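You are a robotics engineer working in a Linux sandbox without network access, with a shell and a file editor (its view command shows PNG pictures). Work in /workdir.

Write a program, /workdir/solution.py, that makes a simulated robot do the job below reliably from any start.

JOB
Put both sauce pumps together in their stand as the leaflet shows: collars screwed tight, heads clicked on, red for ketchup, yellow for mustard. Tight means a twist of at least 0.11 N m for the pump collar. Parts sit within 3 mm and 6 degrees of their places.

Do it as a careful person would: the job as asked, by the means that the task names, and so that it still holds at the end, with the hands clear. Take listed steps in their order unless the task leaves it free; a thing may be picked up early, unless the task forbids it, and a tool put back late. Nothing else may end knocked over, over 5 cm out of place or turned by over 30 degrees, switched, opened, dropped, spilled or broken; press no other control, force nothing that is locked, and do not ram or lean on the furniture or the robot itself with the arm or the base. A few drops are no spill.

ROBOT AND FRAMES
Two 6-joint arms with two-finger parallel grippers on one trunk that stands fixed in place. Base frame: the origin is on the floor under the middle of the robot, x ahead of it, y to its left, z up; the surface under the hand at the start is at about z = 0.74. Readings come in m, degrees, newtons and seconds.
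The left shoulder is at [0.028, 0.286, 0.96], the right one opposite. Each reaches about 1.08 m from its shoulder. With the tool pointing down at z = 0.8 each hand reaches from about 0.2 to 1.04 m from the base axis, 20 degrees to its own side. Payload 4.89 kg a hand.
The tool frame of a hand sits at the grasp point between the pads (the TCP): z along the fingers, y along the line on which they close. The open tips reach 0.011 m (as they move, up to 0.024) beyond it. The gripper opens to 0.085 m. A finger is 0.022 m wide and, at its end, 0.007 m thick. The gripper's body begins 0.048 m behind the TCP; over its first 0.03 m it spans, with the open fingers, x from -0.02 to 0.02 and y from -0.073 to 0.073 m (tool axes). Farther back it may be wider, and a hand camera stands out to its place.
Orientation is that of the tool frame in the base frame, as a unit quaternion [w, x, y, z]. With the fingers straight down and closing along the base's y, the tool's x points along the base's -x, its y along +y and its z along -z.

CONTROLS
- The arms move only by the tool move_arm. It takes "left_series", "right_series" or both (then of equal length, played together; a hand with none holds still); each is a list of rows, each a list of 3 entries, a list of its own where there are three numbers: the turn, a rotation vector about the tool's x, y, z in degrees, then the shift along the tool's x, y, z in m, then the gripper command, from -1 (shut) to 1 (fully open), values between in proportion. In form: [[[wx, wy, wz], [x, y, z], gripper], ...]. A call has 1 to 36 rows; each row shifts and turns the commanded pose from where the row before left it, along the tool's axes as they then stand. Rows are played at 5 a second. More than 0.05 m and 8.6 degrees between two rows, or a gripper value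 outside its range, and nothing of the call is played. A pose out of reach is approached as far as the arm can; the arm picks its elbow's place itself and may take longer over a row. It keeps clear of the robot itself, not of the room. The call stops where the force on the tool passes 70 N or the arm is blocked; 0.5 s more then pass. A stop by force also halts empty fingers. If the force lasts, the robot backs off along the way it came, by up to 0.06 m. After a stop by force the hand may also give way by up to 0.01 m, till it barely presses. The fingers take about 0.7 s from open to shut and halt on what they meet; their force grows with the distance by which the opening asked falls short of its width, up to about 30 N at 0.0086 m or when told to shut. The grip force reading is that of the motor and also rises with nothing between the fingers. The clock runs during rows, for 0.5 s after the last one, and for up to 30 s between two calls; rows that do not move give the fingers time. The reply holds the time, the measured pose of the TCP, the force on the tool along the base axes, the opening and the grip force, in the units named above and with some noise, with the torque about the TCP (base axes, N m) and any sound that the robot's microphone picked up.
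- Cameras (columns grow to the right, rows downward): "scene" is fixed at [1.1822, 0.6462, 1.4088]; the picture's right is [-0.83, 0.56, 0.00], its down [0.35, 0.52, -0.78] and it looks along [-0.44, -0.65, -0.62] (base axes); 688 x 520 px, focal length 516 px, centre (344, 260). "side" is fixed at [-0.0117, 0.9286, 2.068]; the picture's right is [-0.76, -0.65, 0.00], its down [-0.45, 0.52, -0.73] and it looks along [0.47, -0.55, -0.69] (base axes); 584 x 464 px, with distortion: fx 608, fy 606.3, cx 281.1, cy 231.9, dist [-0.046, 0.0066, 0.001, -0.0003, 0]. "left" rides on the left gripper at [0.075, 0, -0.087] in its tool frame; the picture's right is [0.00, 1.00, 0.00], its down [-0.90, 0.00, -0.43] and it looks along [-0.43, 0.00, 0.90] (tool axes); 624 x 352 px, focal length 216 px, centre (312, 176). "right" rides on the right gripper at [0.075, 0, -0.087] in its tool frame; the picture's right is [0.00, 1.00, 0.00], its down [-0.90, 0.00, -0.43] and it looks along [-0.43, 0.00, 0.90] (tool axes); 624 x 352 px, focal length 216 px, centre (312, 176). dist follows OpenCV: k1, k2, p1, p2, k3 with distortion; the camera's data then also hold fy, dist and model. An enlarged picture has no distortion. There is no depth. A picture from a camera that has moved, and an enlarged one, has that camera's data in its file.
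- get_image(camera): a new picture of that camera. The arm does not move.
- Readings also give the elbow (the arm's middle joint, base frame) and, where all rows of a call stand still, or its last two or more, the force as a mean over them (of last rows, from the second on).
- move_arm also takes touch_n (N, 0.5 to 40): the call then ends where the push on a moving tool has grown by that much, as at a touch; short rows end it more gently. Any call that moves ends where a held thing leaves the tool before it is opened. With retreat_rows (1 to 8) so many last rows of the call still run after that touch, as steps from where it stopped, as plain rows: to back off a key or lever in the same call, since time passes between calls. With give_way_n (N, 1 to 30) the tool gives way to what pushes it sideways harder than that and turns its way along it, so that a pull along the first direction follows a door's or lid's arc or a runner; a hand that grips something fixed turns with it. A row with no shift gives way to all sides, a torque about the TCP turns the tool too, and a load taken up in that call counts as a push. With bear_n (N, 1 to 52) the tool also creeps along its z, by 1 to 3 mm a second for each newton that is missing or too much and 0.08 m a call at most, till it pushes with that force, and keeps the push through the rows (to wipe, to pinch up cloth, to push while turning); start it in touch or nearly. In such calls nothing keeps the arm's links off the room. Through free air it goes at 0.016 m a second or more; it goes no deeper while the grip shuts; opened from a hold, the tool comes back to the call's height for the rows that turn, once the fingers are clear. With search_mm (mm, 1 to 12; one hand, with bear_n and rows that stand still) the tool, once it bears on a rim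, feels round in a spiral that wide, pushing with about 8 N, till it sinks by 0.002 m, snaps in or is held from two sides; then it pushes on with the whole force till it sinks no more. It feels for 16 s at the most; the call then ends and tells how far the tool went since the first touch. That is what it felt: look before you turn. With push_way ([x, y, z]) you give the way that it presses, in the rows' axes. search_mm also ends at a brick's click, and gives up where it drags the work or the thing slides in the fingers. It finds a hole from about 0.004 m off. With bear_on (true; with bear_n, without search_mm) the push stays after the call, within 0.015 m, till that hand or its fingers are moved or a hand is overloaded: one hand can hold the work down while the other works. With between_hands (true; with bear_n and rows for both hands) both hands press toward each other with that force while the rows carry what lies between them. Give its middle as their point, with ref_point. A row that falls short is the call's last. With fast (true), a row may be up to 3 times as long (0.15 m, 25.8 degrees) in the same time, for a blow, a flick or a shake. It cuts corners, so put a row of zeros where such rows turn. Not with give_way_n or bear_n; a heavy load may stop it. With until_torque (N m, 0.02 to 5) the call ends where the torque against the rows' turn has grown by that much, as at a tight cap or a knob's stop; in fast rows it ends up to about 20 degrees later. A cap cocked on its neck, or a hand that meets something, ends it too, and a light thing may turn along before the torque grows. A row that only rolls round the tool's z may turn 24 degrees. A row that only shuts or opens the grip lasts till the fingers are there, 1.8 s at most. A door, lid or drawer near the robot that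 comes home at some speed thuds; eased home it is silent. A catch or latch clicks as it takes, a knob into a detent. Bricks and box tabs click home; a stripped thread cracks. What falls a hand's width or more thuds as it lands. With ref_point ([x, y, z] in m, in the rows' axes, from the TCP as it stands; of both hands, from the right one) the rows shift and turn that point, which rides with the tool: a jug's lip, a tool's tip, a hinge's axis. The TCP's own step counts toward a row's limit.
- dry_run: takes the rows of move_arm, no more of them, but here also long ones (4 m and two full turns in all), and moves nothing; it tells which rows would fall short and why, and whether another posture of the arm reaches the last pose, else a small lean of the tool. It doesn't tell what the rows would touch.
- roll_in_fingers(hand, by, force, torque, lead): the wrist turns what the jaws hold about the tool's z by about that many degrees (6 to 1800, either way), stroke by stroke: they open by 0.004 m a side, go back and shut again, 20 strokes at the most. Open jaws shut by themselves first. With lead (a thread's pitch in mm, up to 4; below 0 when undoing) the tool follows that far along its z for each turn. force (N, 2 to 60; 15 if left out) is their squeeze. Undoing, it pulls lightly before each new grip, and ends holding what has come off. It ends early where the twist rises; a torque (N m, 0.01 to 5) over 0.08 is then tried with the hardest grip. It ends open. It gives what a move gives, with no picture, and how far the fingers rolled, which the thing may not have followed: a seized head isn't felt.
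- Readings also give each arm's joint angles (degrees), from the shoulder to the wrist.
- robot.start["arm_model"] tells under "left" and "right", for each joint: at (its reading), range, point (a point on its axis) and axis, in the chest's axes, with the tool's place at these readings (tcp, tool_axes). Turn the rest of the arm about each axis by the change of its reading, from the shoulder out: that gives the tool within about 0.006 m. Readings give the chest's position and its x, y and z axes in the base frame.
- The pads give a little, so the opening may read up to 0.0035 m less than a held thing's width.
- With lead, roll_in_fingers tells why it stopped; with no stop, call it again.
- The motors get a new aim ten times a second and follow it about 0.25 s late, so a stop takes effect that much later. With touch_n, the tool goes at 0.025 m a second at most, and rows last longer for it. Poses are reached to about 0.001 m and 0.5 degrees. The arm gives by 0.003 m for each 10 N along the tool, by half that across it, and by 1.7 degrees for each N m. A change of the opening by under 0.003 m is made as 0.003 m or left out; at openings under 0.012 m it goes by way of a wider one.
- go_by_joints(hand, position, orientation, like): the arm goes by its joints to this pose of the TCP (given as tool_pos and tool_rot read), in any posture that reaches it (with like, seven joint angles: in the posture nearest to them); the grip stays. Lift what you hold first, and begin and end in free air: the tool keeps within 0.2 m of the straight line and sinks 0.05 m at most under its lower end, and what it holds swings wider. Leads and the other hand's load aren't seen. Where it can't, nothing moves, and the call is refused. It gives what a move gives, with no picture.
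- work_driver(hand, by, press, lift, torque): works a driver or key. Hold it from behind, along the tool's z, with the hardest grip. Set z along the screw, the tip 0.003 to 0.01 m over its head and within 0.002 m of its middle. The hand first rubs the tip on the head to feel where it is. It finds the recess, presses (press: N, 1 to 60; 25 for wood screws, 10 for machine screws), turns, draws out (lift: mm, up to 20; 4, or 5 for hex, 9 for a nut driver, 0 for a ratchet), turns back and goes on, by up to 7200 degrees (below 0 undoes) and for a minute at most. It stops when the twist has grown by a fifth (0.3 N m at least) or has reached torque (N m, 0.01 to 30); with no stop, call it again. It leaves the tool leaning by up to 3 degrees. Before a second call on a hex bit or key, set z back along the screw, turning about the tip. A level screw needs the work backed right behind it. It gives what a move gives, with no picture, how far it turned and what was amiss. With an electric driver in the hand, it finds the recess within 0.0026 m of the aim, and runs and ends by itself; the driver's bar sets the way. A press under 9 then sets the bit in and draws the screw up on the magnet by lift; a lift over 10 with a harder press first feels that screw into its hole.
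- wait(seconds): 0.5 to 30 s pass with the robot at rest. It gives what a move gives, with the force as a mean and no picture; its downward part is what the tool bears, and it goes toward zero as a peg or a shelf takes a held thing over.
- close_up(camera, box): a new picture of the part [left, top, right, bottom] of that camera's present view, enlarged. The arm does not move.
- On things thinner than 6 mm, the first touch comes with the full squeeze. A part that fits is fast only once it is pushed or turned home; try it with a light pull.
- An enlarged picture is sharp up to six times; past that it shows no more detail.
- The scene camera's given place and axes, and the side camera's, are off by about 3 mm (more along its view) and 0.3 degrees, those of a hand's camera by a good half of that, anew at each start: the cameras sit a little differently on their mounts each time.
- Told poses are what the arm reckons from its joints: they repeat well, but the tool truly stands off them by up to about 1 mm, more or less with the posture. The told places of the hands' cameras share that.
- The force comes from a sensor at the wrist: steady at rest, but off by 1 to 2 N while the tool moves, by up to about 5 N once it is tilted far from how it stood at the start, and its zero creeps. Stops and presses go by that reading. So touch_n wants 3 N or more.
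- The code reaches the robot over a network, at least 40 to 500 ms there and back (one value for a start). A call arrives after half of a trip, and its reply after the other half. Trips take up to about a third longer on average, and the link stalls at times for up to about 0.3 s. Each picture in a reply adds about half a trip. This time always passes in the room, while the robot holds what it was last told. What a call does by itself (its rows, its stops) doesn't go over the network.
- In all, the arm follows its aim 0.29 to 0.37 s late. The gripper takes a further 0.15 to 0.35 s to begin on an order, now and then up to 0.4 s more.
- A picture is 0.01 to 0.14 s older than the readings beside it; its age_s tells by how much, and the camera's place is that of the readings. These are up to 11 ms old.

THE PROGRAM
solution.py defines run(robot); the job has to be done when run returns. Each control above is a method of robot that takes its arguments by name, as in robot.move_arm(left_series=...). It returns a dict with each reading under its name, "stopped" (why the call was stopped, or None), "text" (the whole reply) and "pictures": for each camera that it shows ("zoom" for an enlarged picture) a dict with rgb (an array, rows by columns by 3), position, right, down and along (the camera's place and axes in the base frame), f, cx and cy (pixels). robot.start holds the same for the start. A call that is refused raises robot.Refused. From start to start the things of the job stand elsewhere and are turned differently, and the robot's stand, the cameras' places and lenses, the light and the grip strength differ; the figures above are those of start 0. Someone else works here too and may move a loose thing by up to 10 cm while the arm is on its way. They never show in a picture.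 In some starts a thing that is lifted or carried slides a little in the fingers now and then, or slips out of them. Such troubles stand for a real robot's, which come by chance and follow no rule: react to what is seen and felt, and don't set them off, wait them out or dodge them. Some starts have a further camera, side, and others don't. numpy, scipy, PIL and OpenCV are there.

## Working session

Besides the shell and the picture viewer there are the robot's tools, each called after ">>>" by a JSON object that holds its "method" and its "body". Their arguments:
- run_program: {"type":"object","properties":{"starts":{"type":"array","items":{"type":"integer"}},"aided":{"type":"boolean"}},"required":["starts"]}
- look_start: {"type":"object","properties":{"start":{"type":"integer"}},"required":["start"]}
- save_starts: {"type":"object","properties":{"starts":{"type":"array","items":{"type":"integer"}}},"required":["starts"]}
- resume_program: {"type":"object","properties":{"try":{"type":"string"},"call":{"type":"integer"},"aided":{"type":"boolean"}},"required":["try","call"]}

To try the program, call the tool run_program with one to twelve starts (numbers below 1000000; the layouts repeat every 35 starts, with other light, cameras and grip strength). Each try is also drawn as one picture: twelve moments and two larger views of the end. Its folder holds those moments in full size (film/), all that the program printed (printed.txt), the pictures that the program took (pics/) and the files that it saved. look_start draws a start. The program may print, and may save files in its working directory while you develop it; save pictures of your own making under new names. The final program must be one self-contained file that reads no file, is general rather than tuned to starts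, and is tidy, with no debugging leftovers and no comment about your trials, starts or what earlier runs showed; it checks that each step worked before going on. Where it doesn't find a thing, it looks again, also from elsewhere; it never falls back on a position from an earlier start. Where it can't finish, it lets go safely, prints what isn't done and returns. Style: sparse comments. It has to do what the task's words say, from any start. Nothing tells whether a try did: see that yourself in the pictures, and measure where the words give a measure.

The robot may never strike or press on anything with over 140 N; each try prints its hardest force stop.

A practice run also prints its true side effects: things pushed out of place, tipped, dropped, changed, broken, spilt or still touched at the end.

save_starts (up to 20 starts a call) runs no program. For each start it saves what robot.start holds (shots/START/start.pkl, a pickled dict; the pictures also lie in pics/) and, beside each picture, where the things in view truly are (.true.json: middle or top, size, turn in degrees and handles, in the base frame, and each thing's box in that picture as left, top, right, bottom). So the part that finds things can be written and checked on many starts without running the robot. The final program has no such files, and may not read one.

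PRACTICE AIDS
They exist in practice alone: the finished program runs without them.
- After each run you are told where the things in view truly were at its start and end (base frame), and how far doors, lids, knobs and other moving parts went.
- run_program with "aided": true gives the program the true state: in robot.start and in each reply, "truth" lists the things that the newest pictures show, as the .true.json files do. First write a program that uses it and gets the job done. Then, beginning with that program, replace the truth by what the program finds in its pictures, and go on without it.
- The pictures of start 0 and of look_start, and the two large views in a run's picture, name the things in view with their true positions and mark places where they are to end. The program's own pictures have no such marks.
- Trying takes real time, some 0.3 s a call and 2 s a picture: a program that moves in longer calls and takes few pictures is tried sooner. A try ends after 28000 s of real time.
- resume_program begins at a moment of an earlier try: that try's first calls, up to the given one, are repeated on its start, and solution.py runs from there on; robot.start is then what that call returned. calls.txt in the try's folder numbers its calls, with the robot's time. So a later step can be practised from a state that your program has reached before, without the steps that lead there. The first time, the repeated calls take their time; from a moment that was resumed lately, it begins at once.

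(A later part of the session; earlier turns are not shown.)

>>> {"method": "run_program", "body": {"starts": [7,15,30,27,12,1,2,6,9,14,33,34], "aided": true}}

```text
start 7: the program ran to its end; ended at 867 s after 358 calls; force stops 0; side effects: none; picture: runs/024_start7/film.png
truly, at the start (base frame, m): sauce pump stand middle [0.78, 0.05, 0.765], turned -90.0 degrees; sauce jar middle [0.947, 0.425, 0.789], turned 22.0 degrees; steel jar cover middle [0.88, 0.275, 0.759], turned -90.0 degrees; pump barrel middle [0.811, 0.378, 0.801], turned -77.0 degrees; valve ball middle [0.685, 0.465, 0.748], turned -11.0 degrees; pump spring middle [0.844, 0.435, 0.773], turned -67.0 degrees; pump plunger middle [0.717, 0.301, 0.787], turned -38.0 degrees; sauce jar middle [0.951, -0.304, 0.788], turned 29.0 degrees; steel jar cover middle [0.88, -0.175, 0.759], turned -90.0 degrees; pump barrel middle [0.671, -0.41, 0.758], turned -84.0 degrees; valve ball middle [0.812, -0.13, 0.756], turned 95.0 degrees; pump spring middle [0.733, -0.227, 0.773], turned 124.0 degrees; pump plunger middle [0.758, -0.101, 0.779], turned 164.0 degrees; pump collar middle [0.753, 0.208, 0.755], turned 101.0 degrees; red pump head middle [0.775, 0.46, 0.759], turned -70.0 degrees; pump collar middle [0.699, -0.159, 0.756], turned -177.0 degrees
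truly, at the end (base frame, m): sauce pump stand middle [0.78, 0.05, 0.765], turned -90.0 degrees; sauce jar middle [0.781, 0.109, 0.79], turned -45.0 degrees; steel jar cover middle [0.781, 0.11, 0.838], turned -87.0 degrees; pump barrel middle [0.782, 0.109, 0.817], turned -102.0 degrees; valve ball middle [0.782, 0.109, 0.777], turned 63.0 degrees; pump spring middle [0.782, 0.109, 0.812], turned -94.0 degrees; pump plunger middle [0.782, 0.109, 0.876], turned -95.0 degrees; sauce jar middle [0.781, -0.011, 0.79], turned 59.0 degrees; steel jar cover middle [0.78, -0.01, 0.838], turned -72.0 degrees; pump barrel middle [0.779, -0.01, 0.817], turned 16.0 degrees; valve ball middle [0.779, -0.01, 0.777], turned 51.0 degrees; pump spring middle [0.78, -0.01, 0.812], turned 138.0 degrees; pump plunger middle [0.78, -0.009, 0.876], turned 152.0 degrees; pump collar middle [0.782, 0.109, 0.867], turned 175.0 degrees; red pump head middle [0.766, 0.11, 0.916], turned -90.0 degrees; pump collar middle [0.779, -0.01, 0.867], turned -79.0 degrees
Both pumps are assembled.

start 15: the program ran to its end; ended at 1035 s after 453 calls; force stops 0; side effects: none; picture: runs/024_start15/film.png
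truly, at the start (base frame, m): sauce pump stand middle [0.775, 0.091, 0.765], turned -89.0 degrees; sauce jar middle [0.901, 0.467, 0.79], turned 5.0 degrees; steel jar cover middle [0.88, 0.325, 0.759], turned -90.0 degrees; pump barrel middle [0.714, 0.384, 0.801], turned 160.0 degrees; valve ball middle [0.806, 0.503, 0.756], turned -36.0 degrees; pump spring middle [0.626, 0.354, 0.75], turned -101.0 degrees; pump plunger middle [0.699, 0.205, 0.748], turned 5.0 degrees; sauce jar middle [0.9, -0.322, 0.789], turned -98.0 degrees; steel jar cover middle [0.911, -0.179, 0.759], turned -103.0 degrees; pump barrel middle [0.822, -0.358, 0.758], turned -151.0 degrees; valve ball middle [0.796, -0.075, 0.756], turned 109.0 degrees; pump spring middle [0.901, -0.086, 0.773], turned -70.0 degrees; pump plunger middle [0.674, -0.154, 0.787], turned -14.0 degrees; pump collar middle [0.768, 0.281, 0.756], turned 12.0 degrees; red pump head middle [0.662, 0.47, 0.759], turned 16.0 degrees; pump collar middle [0.656, -0.083, 0.756], turned -113.0 degrees
truly, at the end (base frame, m): sauce pump stand middle [0.775, 0.091, 0.765], turned -89.0 degrees; sauce jar middle [0.775, 0.15, 0.79], turned -71.0 degrees; steel jar cover middle [0.776, 0.15, 0.838], turned -105.0 degrees; pump barrel middle [0.776, 0.15, 0.817], turned -157.0 degrees; valve ball middle [0.777, 0.15, 0.777], turned -23.0 degrees; pump spring middle [0.776, 0.15, 0.812], turned 64.0 degrees; pump plunger middle [0.776, 0.15, 0.876], turned -53.0 degrees; sauce jar middle [0.776, 0.031, 0.79], turned 1.0 degrees; steel jar cover middle [0.775, 0.03, 0.838], turned -114.0 degrees; pump barrel middle [0.774, 0.03, 0.817], turned -113.0 degrees; valve ball middle [0.773, 0.03, 0.777], turned 67.0 degrees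; pump spring middle [0.774, 0.03, 0.812], turned -77.0 degrees; pump plunger middle [0.774, 0.03, 0.876], turned -27.0 degrees; pump collar middle [0.776, 0.15, 0.867], turned -35.0 degrees; red pump head middle [0.758, 0.149, 0.915], turned -89.0 degrees; pump collar middle [0.774, 0.03, 0.867], turned -105.0 degrees
Mishap: the head caught on its way down.
Both pumps are assembled.

start 30: the program ran to its end; ended at 1196 s after 683 calls; force stops 0; side effects: none; picture: runs/024_start30/film.png
truly, at the start (base frame, m): sauce pump stand middle [0.873, 0.057, 0.765], turned 84.0 degrees; sauce jar middle [0.635, -0.304, 0.79], turned -87.0 degrees; steel jar cover middle [0.67, -0.175, 0.759], turned 90.0 degrees; pump barrel middle [0.775, -0.31, 0.801], turned 90.0 degrees; valve ball middle [0.81, -0.168, 0.756], turned 77.0 degrees; pump spring middle [0.837, -0.224, 0.773], turned 19.0 degrees; pump plunger middle [0.724, -0.422, 0.748], turned -170.0 degrees; sauce jar middle [0.639, 0.413, 0.79], turned -26.0 degrees; steel jar cover middle [0.67, 0.275, 0.759], turned 90.0 degrees; pump barrel middle [0.856, 0.238, 0.801], turned 170.0 degrees; valve ball middle [0.74, 0.275, 0.756], turned 67.0 degrees; pump spring middle [0.862, 0.409, 0.773], turned -105.0 degrees; pump plunger middle [0.744, 0.514, 0.748], turned 10.0 degrees; pump collar middle [0.883, -0.162, 0.756], turned -130.0 degrees; red pump head middle [0.828, -0.328, 0.759], turned -179.0 degrees; pump collar middle [0.805, 0.465, 0.754], turned -93.0 degrees
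truly, at the end (base frame, m): sauce pump stand middle [0.873, 0.057, 0.765], turned 84.0 degrees; sauce jar middle [0.867, -0.002, 0.79], turned 50.0 degrees; steel jar cover middle [0.867, -0.003, 0.838], turned 168.0 degrees; pump barrel middle [0.867, -0.003, 0.817], turned 150.0 degrees; valve ball middle [0.866, -0.003, 0.777], turned 121.0 degrees; pump spring middle [0.867, -0.003, 0.812], turned 59.0 degrees; pump plunger middle [0.866, -0.003, 0.876], turned -104.0 degrees; sauce jar middle [0.88, 0.117, 0.79], turned -102.0 degrees; steel jar cover middle [0.88, 0.116, 0.838], turned 165.0 degrees; pump barrel middle [0.881, 0.117, 0.817], turned 135.0 degrees; valve ball middle [0.881, 0.117, 0.777], turned 31.0 degrees; pump spring middle [0.881, 0.117, 0.812], turned 165.0 degrees; pump plunger middle [0.882, 0.117, 0.876], turned -150.0 degrees; pump collar middle [0.867, -0.003, 0.867], turned -93.0 degrees; red pump head middle [0.829, -0.328, 0.759], turned -179.0 degrees; pump collar middle [0.881, 0.117, 0.878], turned -103.0 degrees
Mishap: the spring has slipped out.
Mishap: the collar has slipped out.
Mishap: the collar does not sit right.
Mishap: the collar does not sit right.
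Mishap: the collar does not sit right.
Mishap: the collar does not sit right.
Mishap: the collar does not sit right.
Mishap: the collar does not sit right.
Mishap: the collar does not sit right.
Mishap: the collar does not sit right.
Not done on the red pump: put on the head.
Not done on the yellow pump: put on the collar, put on the head, tighten the collar.

start 27: the program ran to its end; ended at 891 s after 417 calls; force stops 0; side effects: none; picture: runs/024_start27/film.png
truly, at the start (base frame, m): sauce pump stand middle [0.712, 0.097, 0.765], turned -11.0 degrees; sauce jar middle [0.934, 0.495, 0.79], turned 42.0 degrees; steel jar cover middle [0.93, 0.325, 0.759], turned -90.0 degrees; pump barrel middle [0.79, 0.475, 0.801], turned 161.0 degrees; valve ball middle [0.805, 0.364, 0.756], turned 39.0 degrees; pump spring middle [1.019, 0.403, 0.75], turned -90.0 degrees; pump plunger middle [0.725, 0.558, 0.748], turned -18.0 degrees; sauce jar middle [0.999, -0.29, 0.789], turned -144.0 degrees; steel jar cover middle [0.93, -0.125, 0.759], turned -90.0 degrees; pump barrel middle [0.859, -0.261, 0.801], turned 105.0 degrees; valve ball middle [0.896, -0.21, 0.756], turned -110.0 degrees; pump spring middle [0.915, -0.051, 0.765], turned 21.0 degrees; pump plunger middle [0.803, -0.128, 0.787], turned 4.0 degrees; pump collar middle [0.709, 0.288, 0.756], turned -180.0 degrees; red pump head middle [0.718, 0.399, 0.759], turned 77.0 degrees; pump collar middle [0.699, -0.119, 0.755], turned 59.0 degrees
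truly, at the end (base frame, m): sauce pump stand middle [0.712, 0.097, 0.765], turned -11.0 degrees; sauce jar middle [0.654, 0.109, 0.79], turned -63.0 degrees; steel jar cover middle [0.654, 0.109, 0.838], turned -60.0 degrees; pump barrel middle [0.654, 0.11, 0.817], turned 135.0 degrees; valve ball middle [0.654, 0.11, 0.777], turned -48.0 degrees; pump spring middle [0.654, 0.109, 0.812], turned -96.0 degrees; pump plunger middle [0.654, 0.109, 0.876], turned -140.0 degrees; sauce jar middle [0.772, 0.085, 0.79], turned -103.0 degrees; steel jar cover middle [0.772, 0.084, 0.838], turned -90.0 degrees; pump barrel middle [0.772, 0.083, 0.817], turned 128.0 degrees; valve ball middle [0.773, 0.083, 0.777], turned -82.0 degrees; pump spring middle [0.773, 0.083, 0.812], turned 0.0 degrees; pump plunger middle [0.773, 0.083, 0.876], turned 107.0 degrees; pump collar middle [0.654, 0.11, 0.867], turned -148.0 degrees; red pump head middle [0.652, 0.092, 0.916], turned -11.0 degrees; pump collar middle [0.772, 0.083, 0.867], turned 103.0 degrees
Mishap: the barrel has slipped out.
Both pumps are assembled.

start 12: the program ran to its end; ended at 906 s after 367 calls; force stops 0; side effects: none; picture: runs/024_start12/film.png
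truly, at the start (base frame, m): sauce pump stand middle [0.83, 0.1, 0.765], turned -90.0 degrees; sauce jar middle [0.915, 0.487, 0.79], turned -22.0 degrees; steel jar cover middle [0.93, 0.325, 0.759], turned -90.0 degrees; pump barrel middle [0.731, 0.344, 0.801], turned 178.0 degrees; valve ball middle [0.694, 0.406, 0.748], turned 76.0 degrees; pump spring middle [0.725, 0.538, 0.75], turned -175.0 degrees; pump plunger middle [0.714, 0.28, 0.787], turned 12.0 degrees; sauce jar middle [0.877, -0.297, 0.79], turned -74.0 degrees; steel jar cover middle [0.916, -0.098, 0.759], turned 32.0 degrees; pump barrel middle [0.777, -0.298, 0.801], turned -168.0 degrees; valve ball middle [0.796, -0.201, 0.756], turned 172.0 degrees; pump spring middle [0.714, -0.079, 0.773], turned 176.0 degrees; pump plunger middle [0.752, -0.17, 0.787], turned -26.0 degrees; pump collar middle [0.775, 0.273, 0.756], turned 143.0 degrees; red pump head middle [0.743, 0.455, 0.759], turned -90.0 degrees; pump collar middle [0.706, -0.263, 0.756], turned 115.0 degrees
truly, at the end (base frame, m): sauce pump stand middle [0.83, 0.1, 0.765], turned -90.0 degrees; sauce jar middle [0.832, 0.161, 0.79], turned -96.0 degrees; steel jar cover middle [0.832, 0.161, 0.838], turned -105.0 degrees; pump barrel middle [0.833, 0.161, 0.817], turned -156.0 degrees; valve ball middle [0.833, 0.161, 0.777], turned 67.0 degrees; pump spring middle [0.833, 0.161, 0.812], turned 11.0 degrees; pump plunger middle [0.833, 0.161, 0.876], turned -6.0 degrees; sauce jar middle [0.831, 0.04, 0.79], turned -15.0 degrees; steel jar cover middle [0.831, 0.04, 0.838], turned -13.0 degrees; pump barrel middle [0.832, 0.04, 0.817], turned -119.0 degrees; valve ball middle [0.832, 0.04, 0.777], turned 87.0 degrees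; pump spring middle [0.832, 0.04, 0.812], turned -11.0 degrees; pump plunger middle [0.832, 0.04, 0.876], turned -82.0 degrees; pump collar middle [0.833, 0.161, 0.867], turned 173.0 degrees; red pump head middle [0.816, 0.161, 0.916], turned -90.0 degrees; pump collar middle [0.832, 0.04, 0.867], turned 149.0 degrees
Both pumps are assembled.

start 1: the program ran to its end; ended at 1272 s after 709 calls; force stops 0; side effects: none; picture: runs/024_start1/film.png
truly, at the start (base frame, m): sauce pump stand middle [0.654, -0.062, 0.765], turned -94.0 degrees; sauce jar middle [0.917, 0.373, 0.789], turned -56.0 degrees; steel jar cover middle [0.88, 0.175, 0.759], turned -90.0 degrees; pump barrel middle [0.792, 0.354, 0.801], turned -56.0 degrees; valve ball middle [0.725, 0.271, 0.756], turned -13.0 degrees; pump spring middle [0.675, 0.252, 0.773], turned -26.0 degrees; pump plunger middle [0.779, 0.118, 0.787], turned -5.0 degrees; sauce jar middle [0.873, -0.398, 0.79], turned -128.0 degrees; steel jar cover middle [0.847, -0.219, 0.759], turned -78.0 degrees; pump barrel middle [0.775, -0.41, 0.801], turned -90.0 degrees; valve ball middle [0.563, -0.316, 0.748], turned 132.0 degrees; pump spring middle [0.765, -0.22, 0.773], turned 159.0 degrees; pump plunger middle [0.715, -0.24, 0.787], turned -63.0 degrees; pump collar middle [0.73, 0.119, 0.756], turned 178.0 degrees; red pump head middle [0.709, 0.382, 0.753], turned -139.0 degrees; pump collar middle [0.716, -0.333, 0.756], turned 77.0 degrees
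truly, at the end (base frame, m): sauce pump stand middle [0.654, -0.062, 0.765], turned -94.0 degrees; sauce jar middle [0.659, -0.003, 0.79], turned -138.0 degrees; steel jar cover middle [0.66, -0.003, 0.838], turned -102.0 degrees; pump barrel middle [0.66, -0.004, 0.817], turned -62.0 degrees; valve ball middle [0.66, -0.003, 0.777], turned -28.0 degrees; pump spring middle [0.659, -0.004, 0.812], turned 53.0 degrees; pump plunger middle [0.659, -0.003, 0.876], turned -20.0 degrees; sauce jar middle [0.651, -0.123, 0.79], turned -8.0 degrees; steel jar cover middle [0.652, -0.124, 0.838], turned -78.0 degrees; pump barrel middle [0.652, -0.125, 0.817], turned -73.0 degrees; valve ball middle [0.653, -0.125, 0.777], turned 121.0 degrees; pump spring middle [0.652, -0.125, 0.812], turned 177.0 degrees; pump plunger middle [0.652, -0.124, 0.876], turned -40.0 degrees; pump collar middle [0.66, -0.004, 0.867], turned -172.0 degrees; red pump head middle [0.642, -0.003, 0.915], turned -94.0 degrees; pump collar middle [0.652, -0.125, 0.867], turned 166.0 degrees
Mishap: the collar is not where it was.
Mishap: the head has slipped out.
Mishap: the head caught on its way down.
Mishap: the head does not sit right.
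Mishap: the head is not where it was.
Mishap: no head is to be seen.
Mishap: the head is not where it was.
Both pumps are assembled.

start 2: the program ran to its end; ended at 812 s after 388 calls; force stops 0; side effects: none; picture: runs/024_start2/film.png
truly, at the start (base frame, m): sauce pump stand middle [0.741, 0.009, 0.765], turned -98.0 degrees; sauce jar middle [0.874, 0.393, 0.79], turned -67.0 degrees; steel jar cover middle [0.88, 0.225, 0.759], turned -90.0 degrees; pump barrel middle [0.762, 0.328, 0.801], turned -105.0 degrees; valve ball middle [0.676, 0.173, 0.756], turned -146.0 degrees; pump spring middle [0.919, 0.298, 0.773], turned 158.0 degrees; pump plunger middle [0.767, 0.177, 0.787], turned -16.0 degrees; sauce jar middle [0.885, -0.416, 0.79], turned 161.0 degrees; steel jar cover middle [0.88, -0.225, 0.759], turned -90.0 degrees; pump barrel middle [0.699, -0.17, 0.801], turned 152.0 degrees; valve ball middle [0.846, -0.174, 0.756], turned 123.0 degrees; pump spring middle [0.751, -0.245, 0.773], turned 104.0 degrees; pump plunger middle [0.74, -0.292, 0.787], turned -54.0 degrees; pump collar middle [0.722, 0.254, 0.756], turned 8.0 degrees; red pump head middle [0.681, 0.374, 0.759], turned -43.0 degrees; pump collar middle [0.648, -0.244, 0.754], turned -21.0 degrees
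truly, at the end (base frame, m): sauce pump stand middle [0.741, 0.009, 0.765], turned -98.0 degrees; sauce jar middle [0.749, 0.069, 0.79], turned -172.0 degrees; steel jar cover middle [0.75, 0.07, 0.838], turned -121.0 degrees; pump barrel middle [0.75, 0.07, 0.817], turned -106.0 degrees; valve ball middle [0.75, 0.07, 0.777], turned -176.0 degrees; pump spring middle [0.75, 0.07, 0.812], turned -169.0 degrees; pump plunger middle [0.751, 0.069, 0.876], turned -45.0 degrees; sauce jar middle [0.733, -0.051, 0.79], turned -28.0 degrees; steel jar cover middle [0.733, -0.051, 0.838], turned -135.0 degrees; pump barrel middle [0.733, -0.051, 0.817], turned 104.0 degrees; valve ball middle [0.734, -0.051, 0.777], turned 107.0 degrees; pump spring middle [0.733, -0.051, 0.812], turned 97.0 degrees; pump plunger middle [0.734, -0.051, 0.876], turned -25.0 degrees; pump collar middle [0.75, 0.07, 0.867], turned -79.0 degrees; red pump head middle [0.735, 0.072, 0.916], turned -99.0 degrees; pump collar middle [0.733, -0.051, 0.867], turned 21.0 degrees
Mishap: the collar could not be taken.
Both pumps are assembled.

start 6: the program ran to its end; ended at 397 s after 184 calls; force stops 0; side effects: ketchup spring is still touched; picture: runs/024_start6/film.png
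truly, at the start (base frame, m): sauce pump stand middle [0.72, 0.005, 0.765], turned -92.0 degrees; sauce jar middle [0.846, 0.424, 0.788], turned 130.0 degrees; steel jar cover middle [0.88, 0.225, 0.759], turned -90.0 degrees; pump barrel middle [0.716, 0.361, 0.801], turned 69.0 degrees; valve ball middle [0.797, 0.265, 0.756], turned -34.0 degrees; pump spring middle [0.681, 0.139, 0.755], turned -12.0 degrees; pump plunger middle [0.803, 0.193, 0.787], turned -178.0 degrees; sauce jar middle [0.951, -0.363, 0.788], turned 126.0 degrees; steel jar cover middle [0.88, -0.225, 0.759], turned -90.0 degrees; pump barrel middle [0.775, -0.175, 0.801], turned -91.0 degrees; valve ball middle [0.718, -0.152, 0.748], turned 176.0 degrees; pump spring middle [0.684, -0.172, 0.773], turned -11.0 degrees; pump plunger middle [0.69, -0.28, 0.787], turned 42.0 degrees; pump collar middle [0.73, 0.28, 0.756], turned -27.0 degrees; red pump head middle [0.63, 0.357, 0.754], turned -84.0 degrees; pump collar middle [0.821, -0.324, 0.756], turned 12.0 degrees
truly, at the end (base frame, m): sauce pump stand middle [0.72, 0.005, 0.765], turned -92.0 degrees; sauce jar middle [0.722, 0.065, 0.79], turned 34.0 degrees; steel jar cover middle [0.723, 0.065, 0.838], turned -75.0 degrees; pump barrel middle [0.723, 0.065, 0.817], turned 75.0 degrees; valve ball middle [0.723, 0.065, 0.777], turned -5.0 degrees; pump spring middle [0.682, 0.138, 0.806], turned -11.0 degrees; pump plunger middle [0.803, 0.193, 0.787], turned -177.0 degrees; sauce jar middle [0.718, -0.055, 0.79], turned -95.0 degrees; steel jar cover middle [0.718, -0.055, 0.838], turned -135.0 degrees; pump barrel middle [0.718, -0.055, 0.817], turned -135.0 degrees; valve ball middle [0.718, -0.054, 0.777], turned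 102.0 degrees; pump spring middle [0.684, -0.172, 0.773], turned -11.0 degrees; pump plunger middle [0.69, -0.28, 0.787], turned 42.0 degrees; pump collar middle [0.73, 0.28, 0.756], turned -27.0 degrees; red pump head middle [0.63, 0.357, 0.754], turned -84.0 degrees; pump collar middle [0.821, -0.324, 0.756], turned 12.0 degrees
Mishap: the left arm has no free way.
Mishap: the left arm has no free way.
Mishap: the left arm has no free way.
Mishap: the left arm has no free way.
Mishap: the left arm has no free way.
Mishap: the left arm has no free way.
Mishap: the left arm has no free way.
Mishap: the left arm has no free way.
Mishap: the left arm has no free way.
Not done on the red pump: put on the spring, put on the plunger, put on the collar, put on the head, tighten the collar.
Not done on the yellow pump: put on the spring, put on the plunger, put on the collar, put on the head, tighten the collar.

start 9: the program ran to its end; ended at 790 s after 376 calls; force stops 0; side effects: none; picture: runs/024_start9/film.png
truly, at the start (base frame, m): sauce pump stand middle [0.66, 0.003, 0.765], turned -64.0 degrees; sauce jar middle [0.888, 0.353, 0.79], turned 12.0 degrees; steel jar cover middle [0.88, 0.225, 0.759], turned -90.0 degrees; pump barrel middle [0.776, 0.404, 0.801], turned 21.0 degrees; valve ball middle [0.724, 0.275, 0.756], turned -140.0 degrees; pump spring middle [0.671, 0.22, 0.773], turned 139.0 degrees; pump plunger middle [0.74, 0.219, 0.787], turned -160.0 degrees; sauce jar middle [0.946, -0.385, 0.789], turned 31.0 degrees; steel jar cover middle [0.88, -0.225, 0.759], turned -90.0 degrees; pump barrel middle [0.663, -0.369, 0.801], turned 61.0 degrees; valve ball middle [0.784, -0.244, 0.756], turned -79.0 degrees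; pump spring middle [0.905, -0.15, 0.765], turned -149.0 degrees; pump plunger middle [0.737, -0.221, 0.787], turned -88.0 degrees; pump collar middle [0.649, 0.283, 0.755], turned -104.0 degrees; red pump head middle [0.659, 0.392, 0.759], turned -119.0 degrees; pump collar middle [0.7, -0.28, 0.756], turned -90.0 degrees
truly, at the end (base frame, m): sauce pump stand middle [0.66, 0.003, 0.765], turned -64.0 degrees; sauce jar middle [0.635, 0.057, 0.79], turned -60.0 degrees; steel jar cover middle [0.635, 0.057, 0.838], turned -121.0 degrees; pump barrel middle [0.635, 0.058, 0.817], turned 16.0 degrees; valve ball middle [0.635, 0.058, 0.777], turned -141.0 degrees; pump spring middle [0.635, 0.058, 0.812], turned 117.0 degrees; pump plunger middle [0.635, 0.058, 0.876], turned -160.0 degrees; sauce jar middle [0.688, -0.051, 0.79], turned 60.0 degrees; steel jar cover middle [0.687, -0.051, 0.838], turned -119.0 degrees; pump barrel middle [0.687, -0.051, 0.817], turned 59.0 degrees; valve ball middle [0.687, -0.05, 0.777], turned -158.0 degrees; pump spring middle [0.687, -0.05, 0.812], turned -69.0 degrees; pump plunger middle [0.687, -0.05, 0.876], turned -84.0 degrees; pump collar middle [0.635, 0.058, 0.867], turned -108.0 degrees; red pump head middle [0.62, 0.052, 0.916], turned -64.0 degrees; pump collar middle [0.687, -0.051, 0.867], turned -7.0 degrees
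Both pumps are assembled.

start 14: the program ran to its end; ended at 846 s after 362 calls; force stops 0; side effects: none; picture: runs/024_start14/film.png
truly, at the start (base frame, m): sauce pump stand middle [0.763, 0.097, 0.765], turned -91.0 degrees; sauce jar middle [0.901, 0.479, 0.79], turned 0.0 degrees; steel jar cover middle [0.88, 0.325, 0.759], turned -90.0 degrees; pump barrel middle [0.714, 0.37, 0.801], turned 22.0 degrees; valve ball middle [0.718, 0.429, 0.756], turned -155.0 degrees; pump spring middle [0.774, 0.28, 0.773], turned 125.0 degrees; pump plunger middle [0.807, 0.41, 0.787], turned 152.0 degrees; sauce jar middle [0.89, -0.297, 0.79], turned 9.0 degrees; steel jar cover middle [0.887, -0.101, 0.759], turned 85.0 degrees; pump barrel middle [0.774, -0.326, 0.793], turned -15.0 degrees; valve ball middle [0.698, -0.078, 0.756], turned -78.0 degrees; pump spring middle [0.628, -0.114, 0.75], turned 82.0 degrees; pump plunger middle [0.72, -0.21, 0.787], turned -74.0 degrees; pump collar middle [0.665, 0.261, 0.754], turned 155.0 degrees; red pump head middle [0.755, 0.53, 0.754], turned 175.0 degrees; pump collar middle [0.756, -0.067, 0.756], turned 96.0 degrees
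truly, at the end (base frame, m): sauce pump stand middle [0.763, 0.097, 0.765], turned -91.0 degrees; sauce jar middle [0.766, 0.157, 0.79], turned -73.0 degrees; steel jar cover middle [0.766, 0.156, 0.838], turned -74.0 degrees; pump barrel middle [0.767, 0.156, 0.817], turned 22.0 degrees; valve ball middle [0.767, 0.157, 0.777], turned -167.0 degrees; pump spring middle [0.767, 0.156, 0.812], turned -110.0 degrees; pump plunger middle [0.767, 0.155, 0.876], turned 100.0 degrees; sauce jar middle [0.762, 0.036, 0.79], turned 99.0 degrees; steel jar cover middle [0.762, 0.037, 0.838], turned 67.0 degrees; pump barrel middle [0.762, 0.036, 0.817], turned 1.0 degrees; valve ball middle [0.762, 0.036, 0.777], turned -76.0 degrees; pump spring middle [0.762, 0.037, 0.812], turned -45.0 degrees; pump plunger middle [0.762, 0.037, 0.876], turned -1.0 degrees; pump collar middle [0.767, 0.156, 0.867], turned -83.0 degrees; red pump head middle [0.75, 0.155, 0.916], turned -91.0 degrees; pump collar middle [0.762, 0.036, 0.867], turned 73.0 degrees
Both pumps are assembled.

start 33: the program ran to its end; ended at 849 s after 356 calls; force stops 0; side effects: none; picture: runs/024_start33/film.png
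truly, at the start (base frame, m): sauce pump stand middle [0.811, 0.117, 0.765], turned -91.0 degrees; sauce jar middle [1.0, 0.494, 0.789], turned -125.0 degrees; steel jar cover middle [0.914, 0.352, 0.759], turned 99.0 degrees; pump barrel middle [0.763, 0.29, 0.801], turned 173.0 degrees; valve ball middle [0.707, 0.253, 0.748], turned 64.0 degrees; pump spring middle [0.826, 0.278, 0.773], turned -36.0 degrees; pump plunger middle [0.809, 0.355, 0.787], turned 47.0 degrees; sauce jar middle [0.931, -0.235, 0.79], turned -89.0 degrees; steel jar cover middle [0.929, -0.12, 0.759], turned -89.0 degrees; pump barrel middle [0.839, -0.061, 0.801], turned 119.0 degrees; valve ball middle [0.779, -0.082, 0.756], turned 15.0 degrees; pump spring middle [0.767, -0.302, 0.773], turned 3.0 degrees; pump plunger middle [0.829, -0.154, 0.787], turned -23.0 degrees; pump collar middle [0.733, 0.387, 0.756], turned 140.0 degrees; red pump head middle [0.698, 0.495, 0.753], turned 33.0 degrees; pump collar middle [0.722, -0.171, 0.756], turned -178.0 degrees
truly, at the end (base frame, m): sauce pump stand middle [0.811, 0.117, 0.765], turned -91.0 degrees; sauce jar middle [0.81, 0.178, 0.79], turned -176.0 degrees; steel jar cover middle [0.81, 0.177, 0.838], turned 84.0 degrees; pump barrel middle [0.811, 0.178, 0.817], turned -163.0 degrees; valve ball middle [0.811, 0.178, 0.777], turned 159.0 degrees; pump spring middle [0.811, 0.178, 0.812], turned -141.0 degrees; pump plunger middle [0.811, 0.178, 0.876], turned -3.0 degrees; sauce jar middle [0.81, 0.057, 0.79], turned -30.0 degrees; steel jar cover middle [0.81, 0.057, 0.838], turned -59.0 degrees; pump barrel middle [0.811, 0.058, 0.817], turned 147.0 degrees; valve ball middle [0.81, 0.057, 0.777], turned -3.0 degrees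; pump spring middle [0.811, 0.057, 0.812], turned -76.0 degrees; pump plunger middle [0.811, 0.057, 0.876], turned -12.0 degrees; pump collar middle [0.811, 0.178, 0.867], turned 163.0 degrees; red pump head middle [0.794, 0.18, 0.916], turned -91.0 degrees; pump collar middle [0.811, 0.058, 0.867], turned -173.0 degrees
Both pumps are assembled.

start 34: the program ran to its end; ended at 1097 s after 442 calls; force stops 0; side effects: none; picture: runs/024_start34/film.png
truly, at the start (base frame, m): sauce pump stand middle [0.734, -0.119, 0.765], turned -90.0 degrees; sauce jar middle [0.695, 0.289, 0.79], turned 89.0 degrees; steel jar cover middle [0.88, 0.125, 0.759], turned -90.0 degrees; pump barrel middle [0.869, 0.354, 0.758], turned 50.0 degrees; valve ball middle [0.775, 0.055, 0.748], turned -70.0 degrees; pump spring middle [0.864, 0.218, 0.773], turned -23.0 degrees; pump plunger middle [0.801, 0.195, 0.787], turned 118.0 degrees; sauce jar middle [0.839, -0.485, 0.79], turned 103.0 degrees; steel jar cover middle [0.868, -0.315, 0.759], turned -11.0 degrees; pump barrel middle [0.657, -0.506, 0.801], turned -23.0 degrees; valve ball middle [0.671, -0.427, 0.756], turned -105.0 degrees; pump spring middle [0.625, -0.367, 0.75], turned -73.0 degrees; pump plunger middle [0.758, -0.498, 0.787], turned -81.0 degrees; pump collar middle [0.884, 0.297, 0.756], turned -34.0 degrees; red pump head middle [0.712, 0.104, 0.76], turned -125.0 degrees; pump collar middle [0.735, -0.419, 0.756], turned -127.0 degrees
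truly, at the end (base frame, m): sauce pump stand middle [0.734, -0.119, 0.765], turned -90.0 degrees; sauce jar middle [0.732, -0.058, 0.79], turned -16.0 degrees; steel jar cover middle [0.731, -0.058, 0.838], turned -104.0 degrees; pump barrel middle [0.731, -0.06, 0.817], turned -27.0 degrees; valve ball middle [0.732, -0.059, 0.777], turned -38.0 degrees; pump spring middle [0.731, -0.06, 0.812], turned 21.0 degrees; pump plunger middle [0.731, -0.06, 0.876], turned 124.0 degrees; sauce jar middle [0.733, -0.179, 0.79], turned -124.0 degrees; steel jar cover middle [0.734, -0.179, 0.838], turned 105.0 degrees; pump barrel middle [0.735, -0.179, 0.817], turned 72.0 degrees; valve ball middle [0.735, -0.179, 0.777], turned 161.0 degrees; pump spring middle [0.735, -0.179, 0.812], turned -118.0 degrees; pump plunger middle [0.735, -0.179, 0.876], turned -52.0 degrees; pump collar middle [0.731, -0.06, 0.867], turned -24.0 degrees; red pump head middle [0.714, -0.061, 0.916], turned -90.0 degrees; pump collar middle [0.735, -0.179, 0.867], turned -44.0 degrees
Mishap: the cover has slipped out.
Mishap: the barrel does not sit right.
Both pumps are assembled.
```

```bash
cd /workdir; grep -c leant runs/024_start*/log.txt | tr '\n' ' '; echo; grep -A48 "=== collar yellow" runs/024_start30/log.txt | cut -c1-210; echo ------; grep -A12 "=== spring red" runs/024_start6/log.txt | cut -c1-210
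```

```text
runs/024_start1/log.txt:0 runs/024_start12/log.txt:0 runs/024_start14/log.txt:0 runs/024_start15/log.txt:0 runs/024_start2/log.txt:0 runs/024_start27/log.txt:0 runs/024_start30/log.txt:0 runs/024_start33/log.txt:0 runs/024_start34/log.txt:0 runs/024_start6/log.txt:0 runs/024_start7/log.txt:0 runs/024_start9/log.txt:0 
  === collar yellow
   call 345 cpu 54
    grasp left collar at [ 806.3  466.6  752.8] tilt 20 lean 20/0 low 1.5 open 55
    #103 inspect collar s0.38 seen 0.68 judged 0.31 moved [-0.5 -1.   0.4] 2.2d tilt 18.1 TRUE err [ 0.7  0.6 -0.8] tilt 18
  shut 40.3 for 39.0
    [353 t704.2] left at [ 880.6  117.4  976.5] F [ 0.1  0.2 -0.9] gap 0.0 {} stopped in row 16 (left hand): the held thing left the tool; the comma ['heard: thud']
  TROUBLE [353 t704.2] Missing: the collar has slipped out
  #104 survey left b 0.45; right  0.47; stand 0.37; leafle 0.43; head 0.64; head 0.47; jar 0.59; cover 0.59; barrel 0.46; ball 0.49; spring 0.37; plunge 0.54; collar 0.41; jar 0.64; cover 0.51; barrel 0.43; bal
    grasp left collar at [ 953.8  220.7  748.2] tilt 0 lean 10/10 low 1.5 open 55
    #105 inspect collar s0.34 seen 0.66 judged 0.28 moved [-0.7 -0.2  0.2] 0.1d tilt 0.1 TRUE err [-0.9  0.4  0.4] tilt 180
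  shut 40.1 for 39.0
    #106 landmark barrel s0.59 seen 0.43 moved [ 0.5 -0.2  0. ] 0.0d tilt 0.0 TRUE err [-0.4  0.2  0. ] tilt 0
    #107 twin barrel s0.64 seen 0.42 moved [-1.2  0.2 -0.3] 0.0d tilt 0.0 TRUE err [-1.6  0.3 -0.3] tilt 0
    #108 stem plunger s0.41 seen 0.44 moved [ 0.5  0.6  0. ] 0.2d tilt 0.2 TRUE err [-0.8 -0.1 -0. ] tilt 1
    #109 part collar s0.29 seen 0.92 moved [ 0.1  0.2  0.8] 0.6d tilt 0.8 TRUE err [-0.2  1.1 -0.2] tilt 180
    [390 t768.4] left at [ 878.7  116.8  894.7] F [-0.6 -0.9 -0.3] gap 40.1 {'touch_n': 5} stopped in row 28 (left hand): the force on the tool changed by as muc []
  lowered: short 5.4 of depth 50.5, drop 0.0
    #110 landmark barrel s0.57 seen 0.17 moved [-0.1  0.2  0. ] 0.0d tilt 0.0 TRUE err [-0.5  0.3  0. ] tilt 0
    #111 twin barrel s0.67 seen 0.16 moved [-1.   0.1 -0.5] 0.0d tilt 0.0 TRUE err [-1.5  0.4 -0.5] tilt 0
    #112 stem plunger s0.45 seen 0.37 moved [ 0.8 -0.7  0. ] 0.7d tilt 0.5 TRUE err [-0.1  0.4 -0. ] tilt 1
    #113 part collar s0.35 seen 1.20 moved [-0.1  0.   0.3] 0.4d tilt 0.3 TRUE err [-0.9  0.7  0.6] tilt 180
  seated: off [ 0.5 -0.6  5.6] tilt 0.3 yaw -23.2
  TROUBLE [394 t772.1] Missing: the collar does not sit right
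  #114 survey left b 0.45; right  0.47; stand 0.37; leafle 0.43; head 0.64; head 0.47; collar 0.34; jar 0.59; cover 0.59; barrel 0.46; ball 0.49; spring 0.37; plunge 0.54; collar 0.41; jar 0.64; cover 0.51; bar
    grasp left collar at [ 882.2  116.6  878.4] tilt 0 lean 10/10 low 1.5 open 55
    #115 inspect collar s0.32 seen 0.61 judged 0.26 moved [-0.6 -0.6 -0.1] 0.1d tilt 0.4 TRUE err [-0.4  0.   0.4] tilt 180
  shut 39.1 for 39.0
    #116 landmark barrel s0.62 seen 0.47 moved [ 0.3 -0.5  0. ] 0.0d tilt 0.0 TRUE err [-0.1 -0.2  0. ] tilt 0
    #117 twin barrel s0.61 seen 0.39 moved [-1.   0.4  0.4] 0.0d tilt 0.0 TRUE err [-1.1  0.2  0.4] tilt 0
    #118 stem plunger s0.61 seen 0.54 moved [-0.7 -0.9  0. ] 0.7d tilt 1.1 TRUE err [ 0.5 -0.1 -0. ] tilt 1
    #119 part collar s0.34 seen 0.87 moved [-0.8 -0.2  0.7] 0.6d tilt 0.6 TRUE err [-0.3 -0.  -0.1] tilt 180
    [431 t829.8] left at [ 880.6  114.9  894.4] F [-0.3 -0.7  0.2] gap 39.1 {'touch_n': 5} stopped in row 28 (left hand): the force on the tool changed by as muc []
  lowered: short 5.4 of depth 50.5, drop 0.0
    #120 landmark barrel s0.58 seen 0.19 moved [-0.4 -0.2  0. ] 0.0d tilt 0.0 TRUE err [-0.6 -0.4  0. ] tilt 0
    #121 twin barrel s0.64 seen 0.18 moved [-0.5  0.6  0.3] 0.0d tilt 0.0 TRUE err [-1.1  0.2  0.3] tilt 0
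    #122 stem plunger s0.51 seen 0.43 moved [ 0.  -0.1  0. ] 0.1d tilt 1.2 TRUE err [ 0.2 -0.4 -0. ] tilt 1
    #123 part collar s0.37 seen 1.14 moved [-0.1 -0.1  0.4] 0.3d tilt 0.5 TRUE err [-0.8 -0.4  0.8] tilt 180
  seated: off [ 0.7 -1.   5.8] tilt 0.5 yaw -23.4
  TROUBLE [435 t833.7] Missing: the collar does not sit right
  #124 survey left b 0.45; right  0.47; stand 0.37; leafle 0.43; head 0.64; head 0.47; collar 0.34; jar 0.59; cover 0.59; barrel 0.46; ball 0.49; spring 0.37; plunge 0.54; collar 0.41; jar 0.64; cover 0.51; bar
    grasp left collar at [ 882.2  116.3  878.7] tilt 1 lean 10/10 low 1.5 open 55
    #125 inspect collar s0.35 seen 0.61 judged 0.28 moved [-0.4 -0.1 -0.1] 0.1d tilt 0.5 TRUE err [-0.2  0.2  0.6] tilt 180
  shut 40.1 for 39.0
    #126 landmark barrel s0.54 seen 0.47 moved [ 0.1  0.2  0. ] 0.0d tilt 0.0 TRUE err [-0.4 -0.2  0. ] tilt 0
    #127 twin barrel s0.59 seen 0.38 moved [-0.8  0.3  0.4] 0.0d tilt 0.0 TRUE err [-1.2  0.1  0.4] tilt 0
    #128 stem plunger s0.64 seen 0.54 moved [ 0.1  0.1  0. ] 0.1d tilt 1.2 TRUE err [ 0.4 -0.1 -0. ] tilt 1
    #129 part collar s0.33 seen 0.85 moved [-0.8 -0.1  0.3] 0.2d tilt 0.2 TRUE err [-0.   0.1 -0.6] tilt 180
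    [472 t890.9] left at [ 879.2  116.3  894.2] F [ 0.7 -0.6 -0.4] gap 40.1 {'touch_n': 5} stopped in row 28 (left hand): the force on the tool changed by as muc []
  lowered: short 5.1 of depth 50.5, drop 0.0
------
  === spring red
   call 160 cpu 32
    grasp left spring at [ 681.5  136.2  757. ] tilt 94 lean 49/45 low 21.0 open 36
    #54 inspect spring s0.32 seen 0.71 judged 0.30 moved [ 0.7  1.3  0.2] 5.0d tilt 98.3 TRUE err [ 1.2 -1.5  2.1] tilt 76
  shut 19.7 for 20.0
  TROUBLE [168 t325.4] Trouble: the left arm has no free way
  TROUBLE [170 t334.3] Trouble: the left arm has no free way
  TROUBLE [172 t343.9] Trouble: the left arm has no free way
  TROUBLE [174 t352.7] Trouble: the left arm has no free way
  TROUBLE [176 t361.5] Trouble: the left arm has no free way
  TROUBLE [178 t370.2] Trouble: the left arm has no free way
  TROUBLE [180 t379.1] Trouble: the left arm has no free way
  TROUBLE [182 t387.8] Trouble: the left arm has no free way
```

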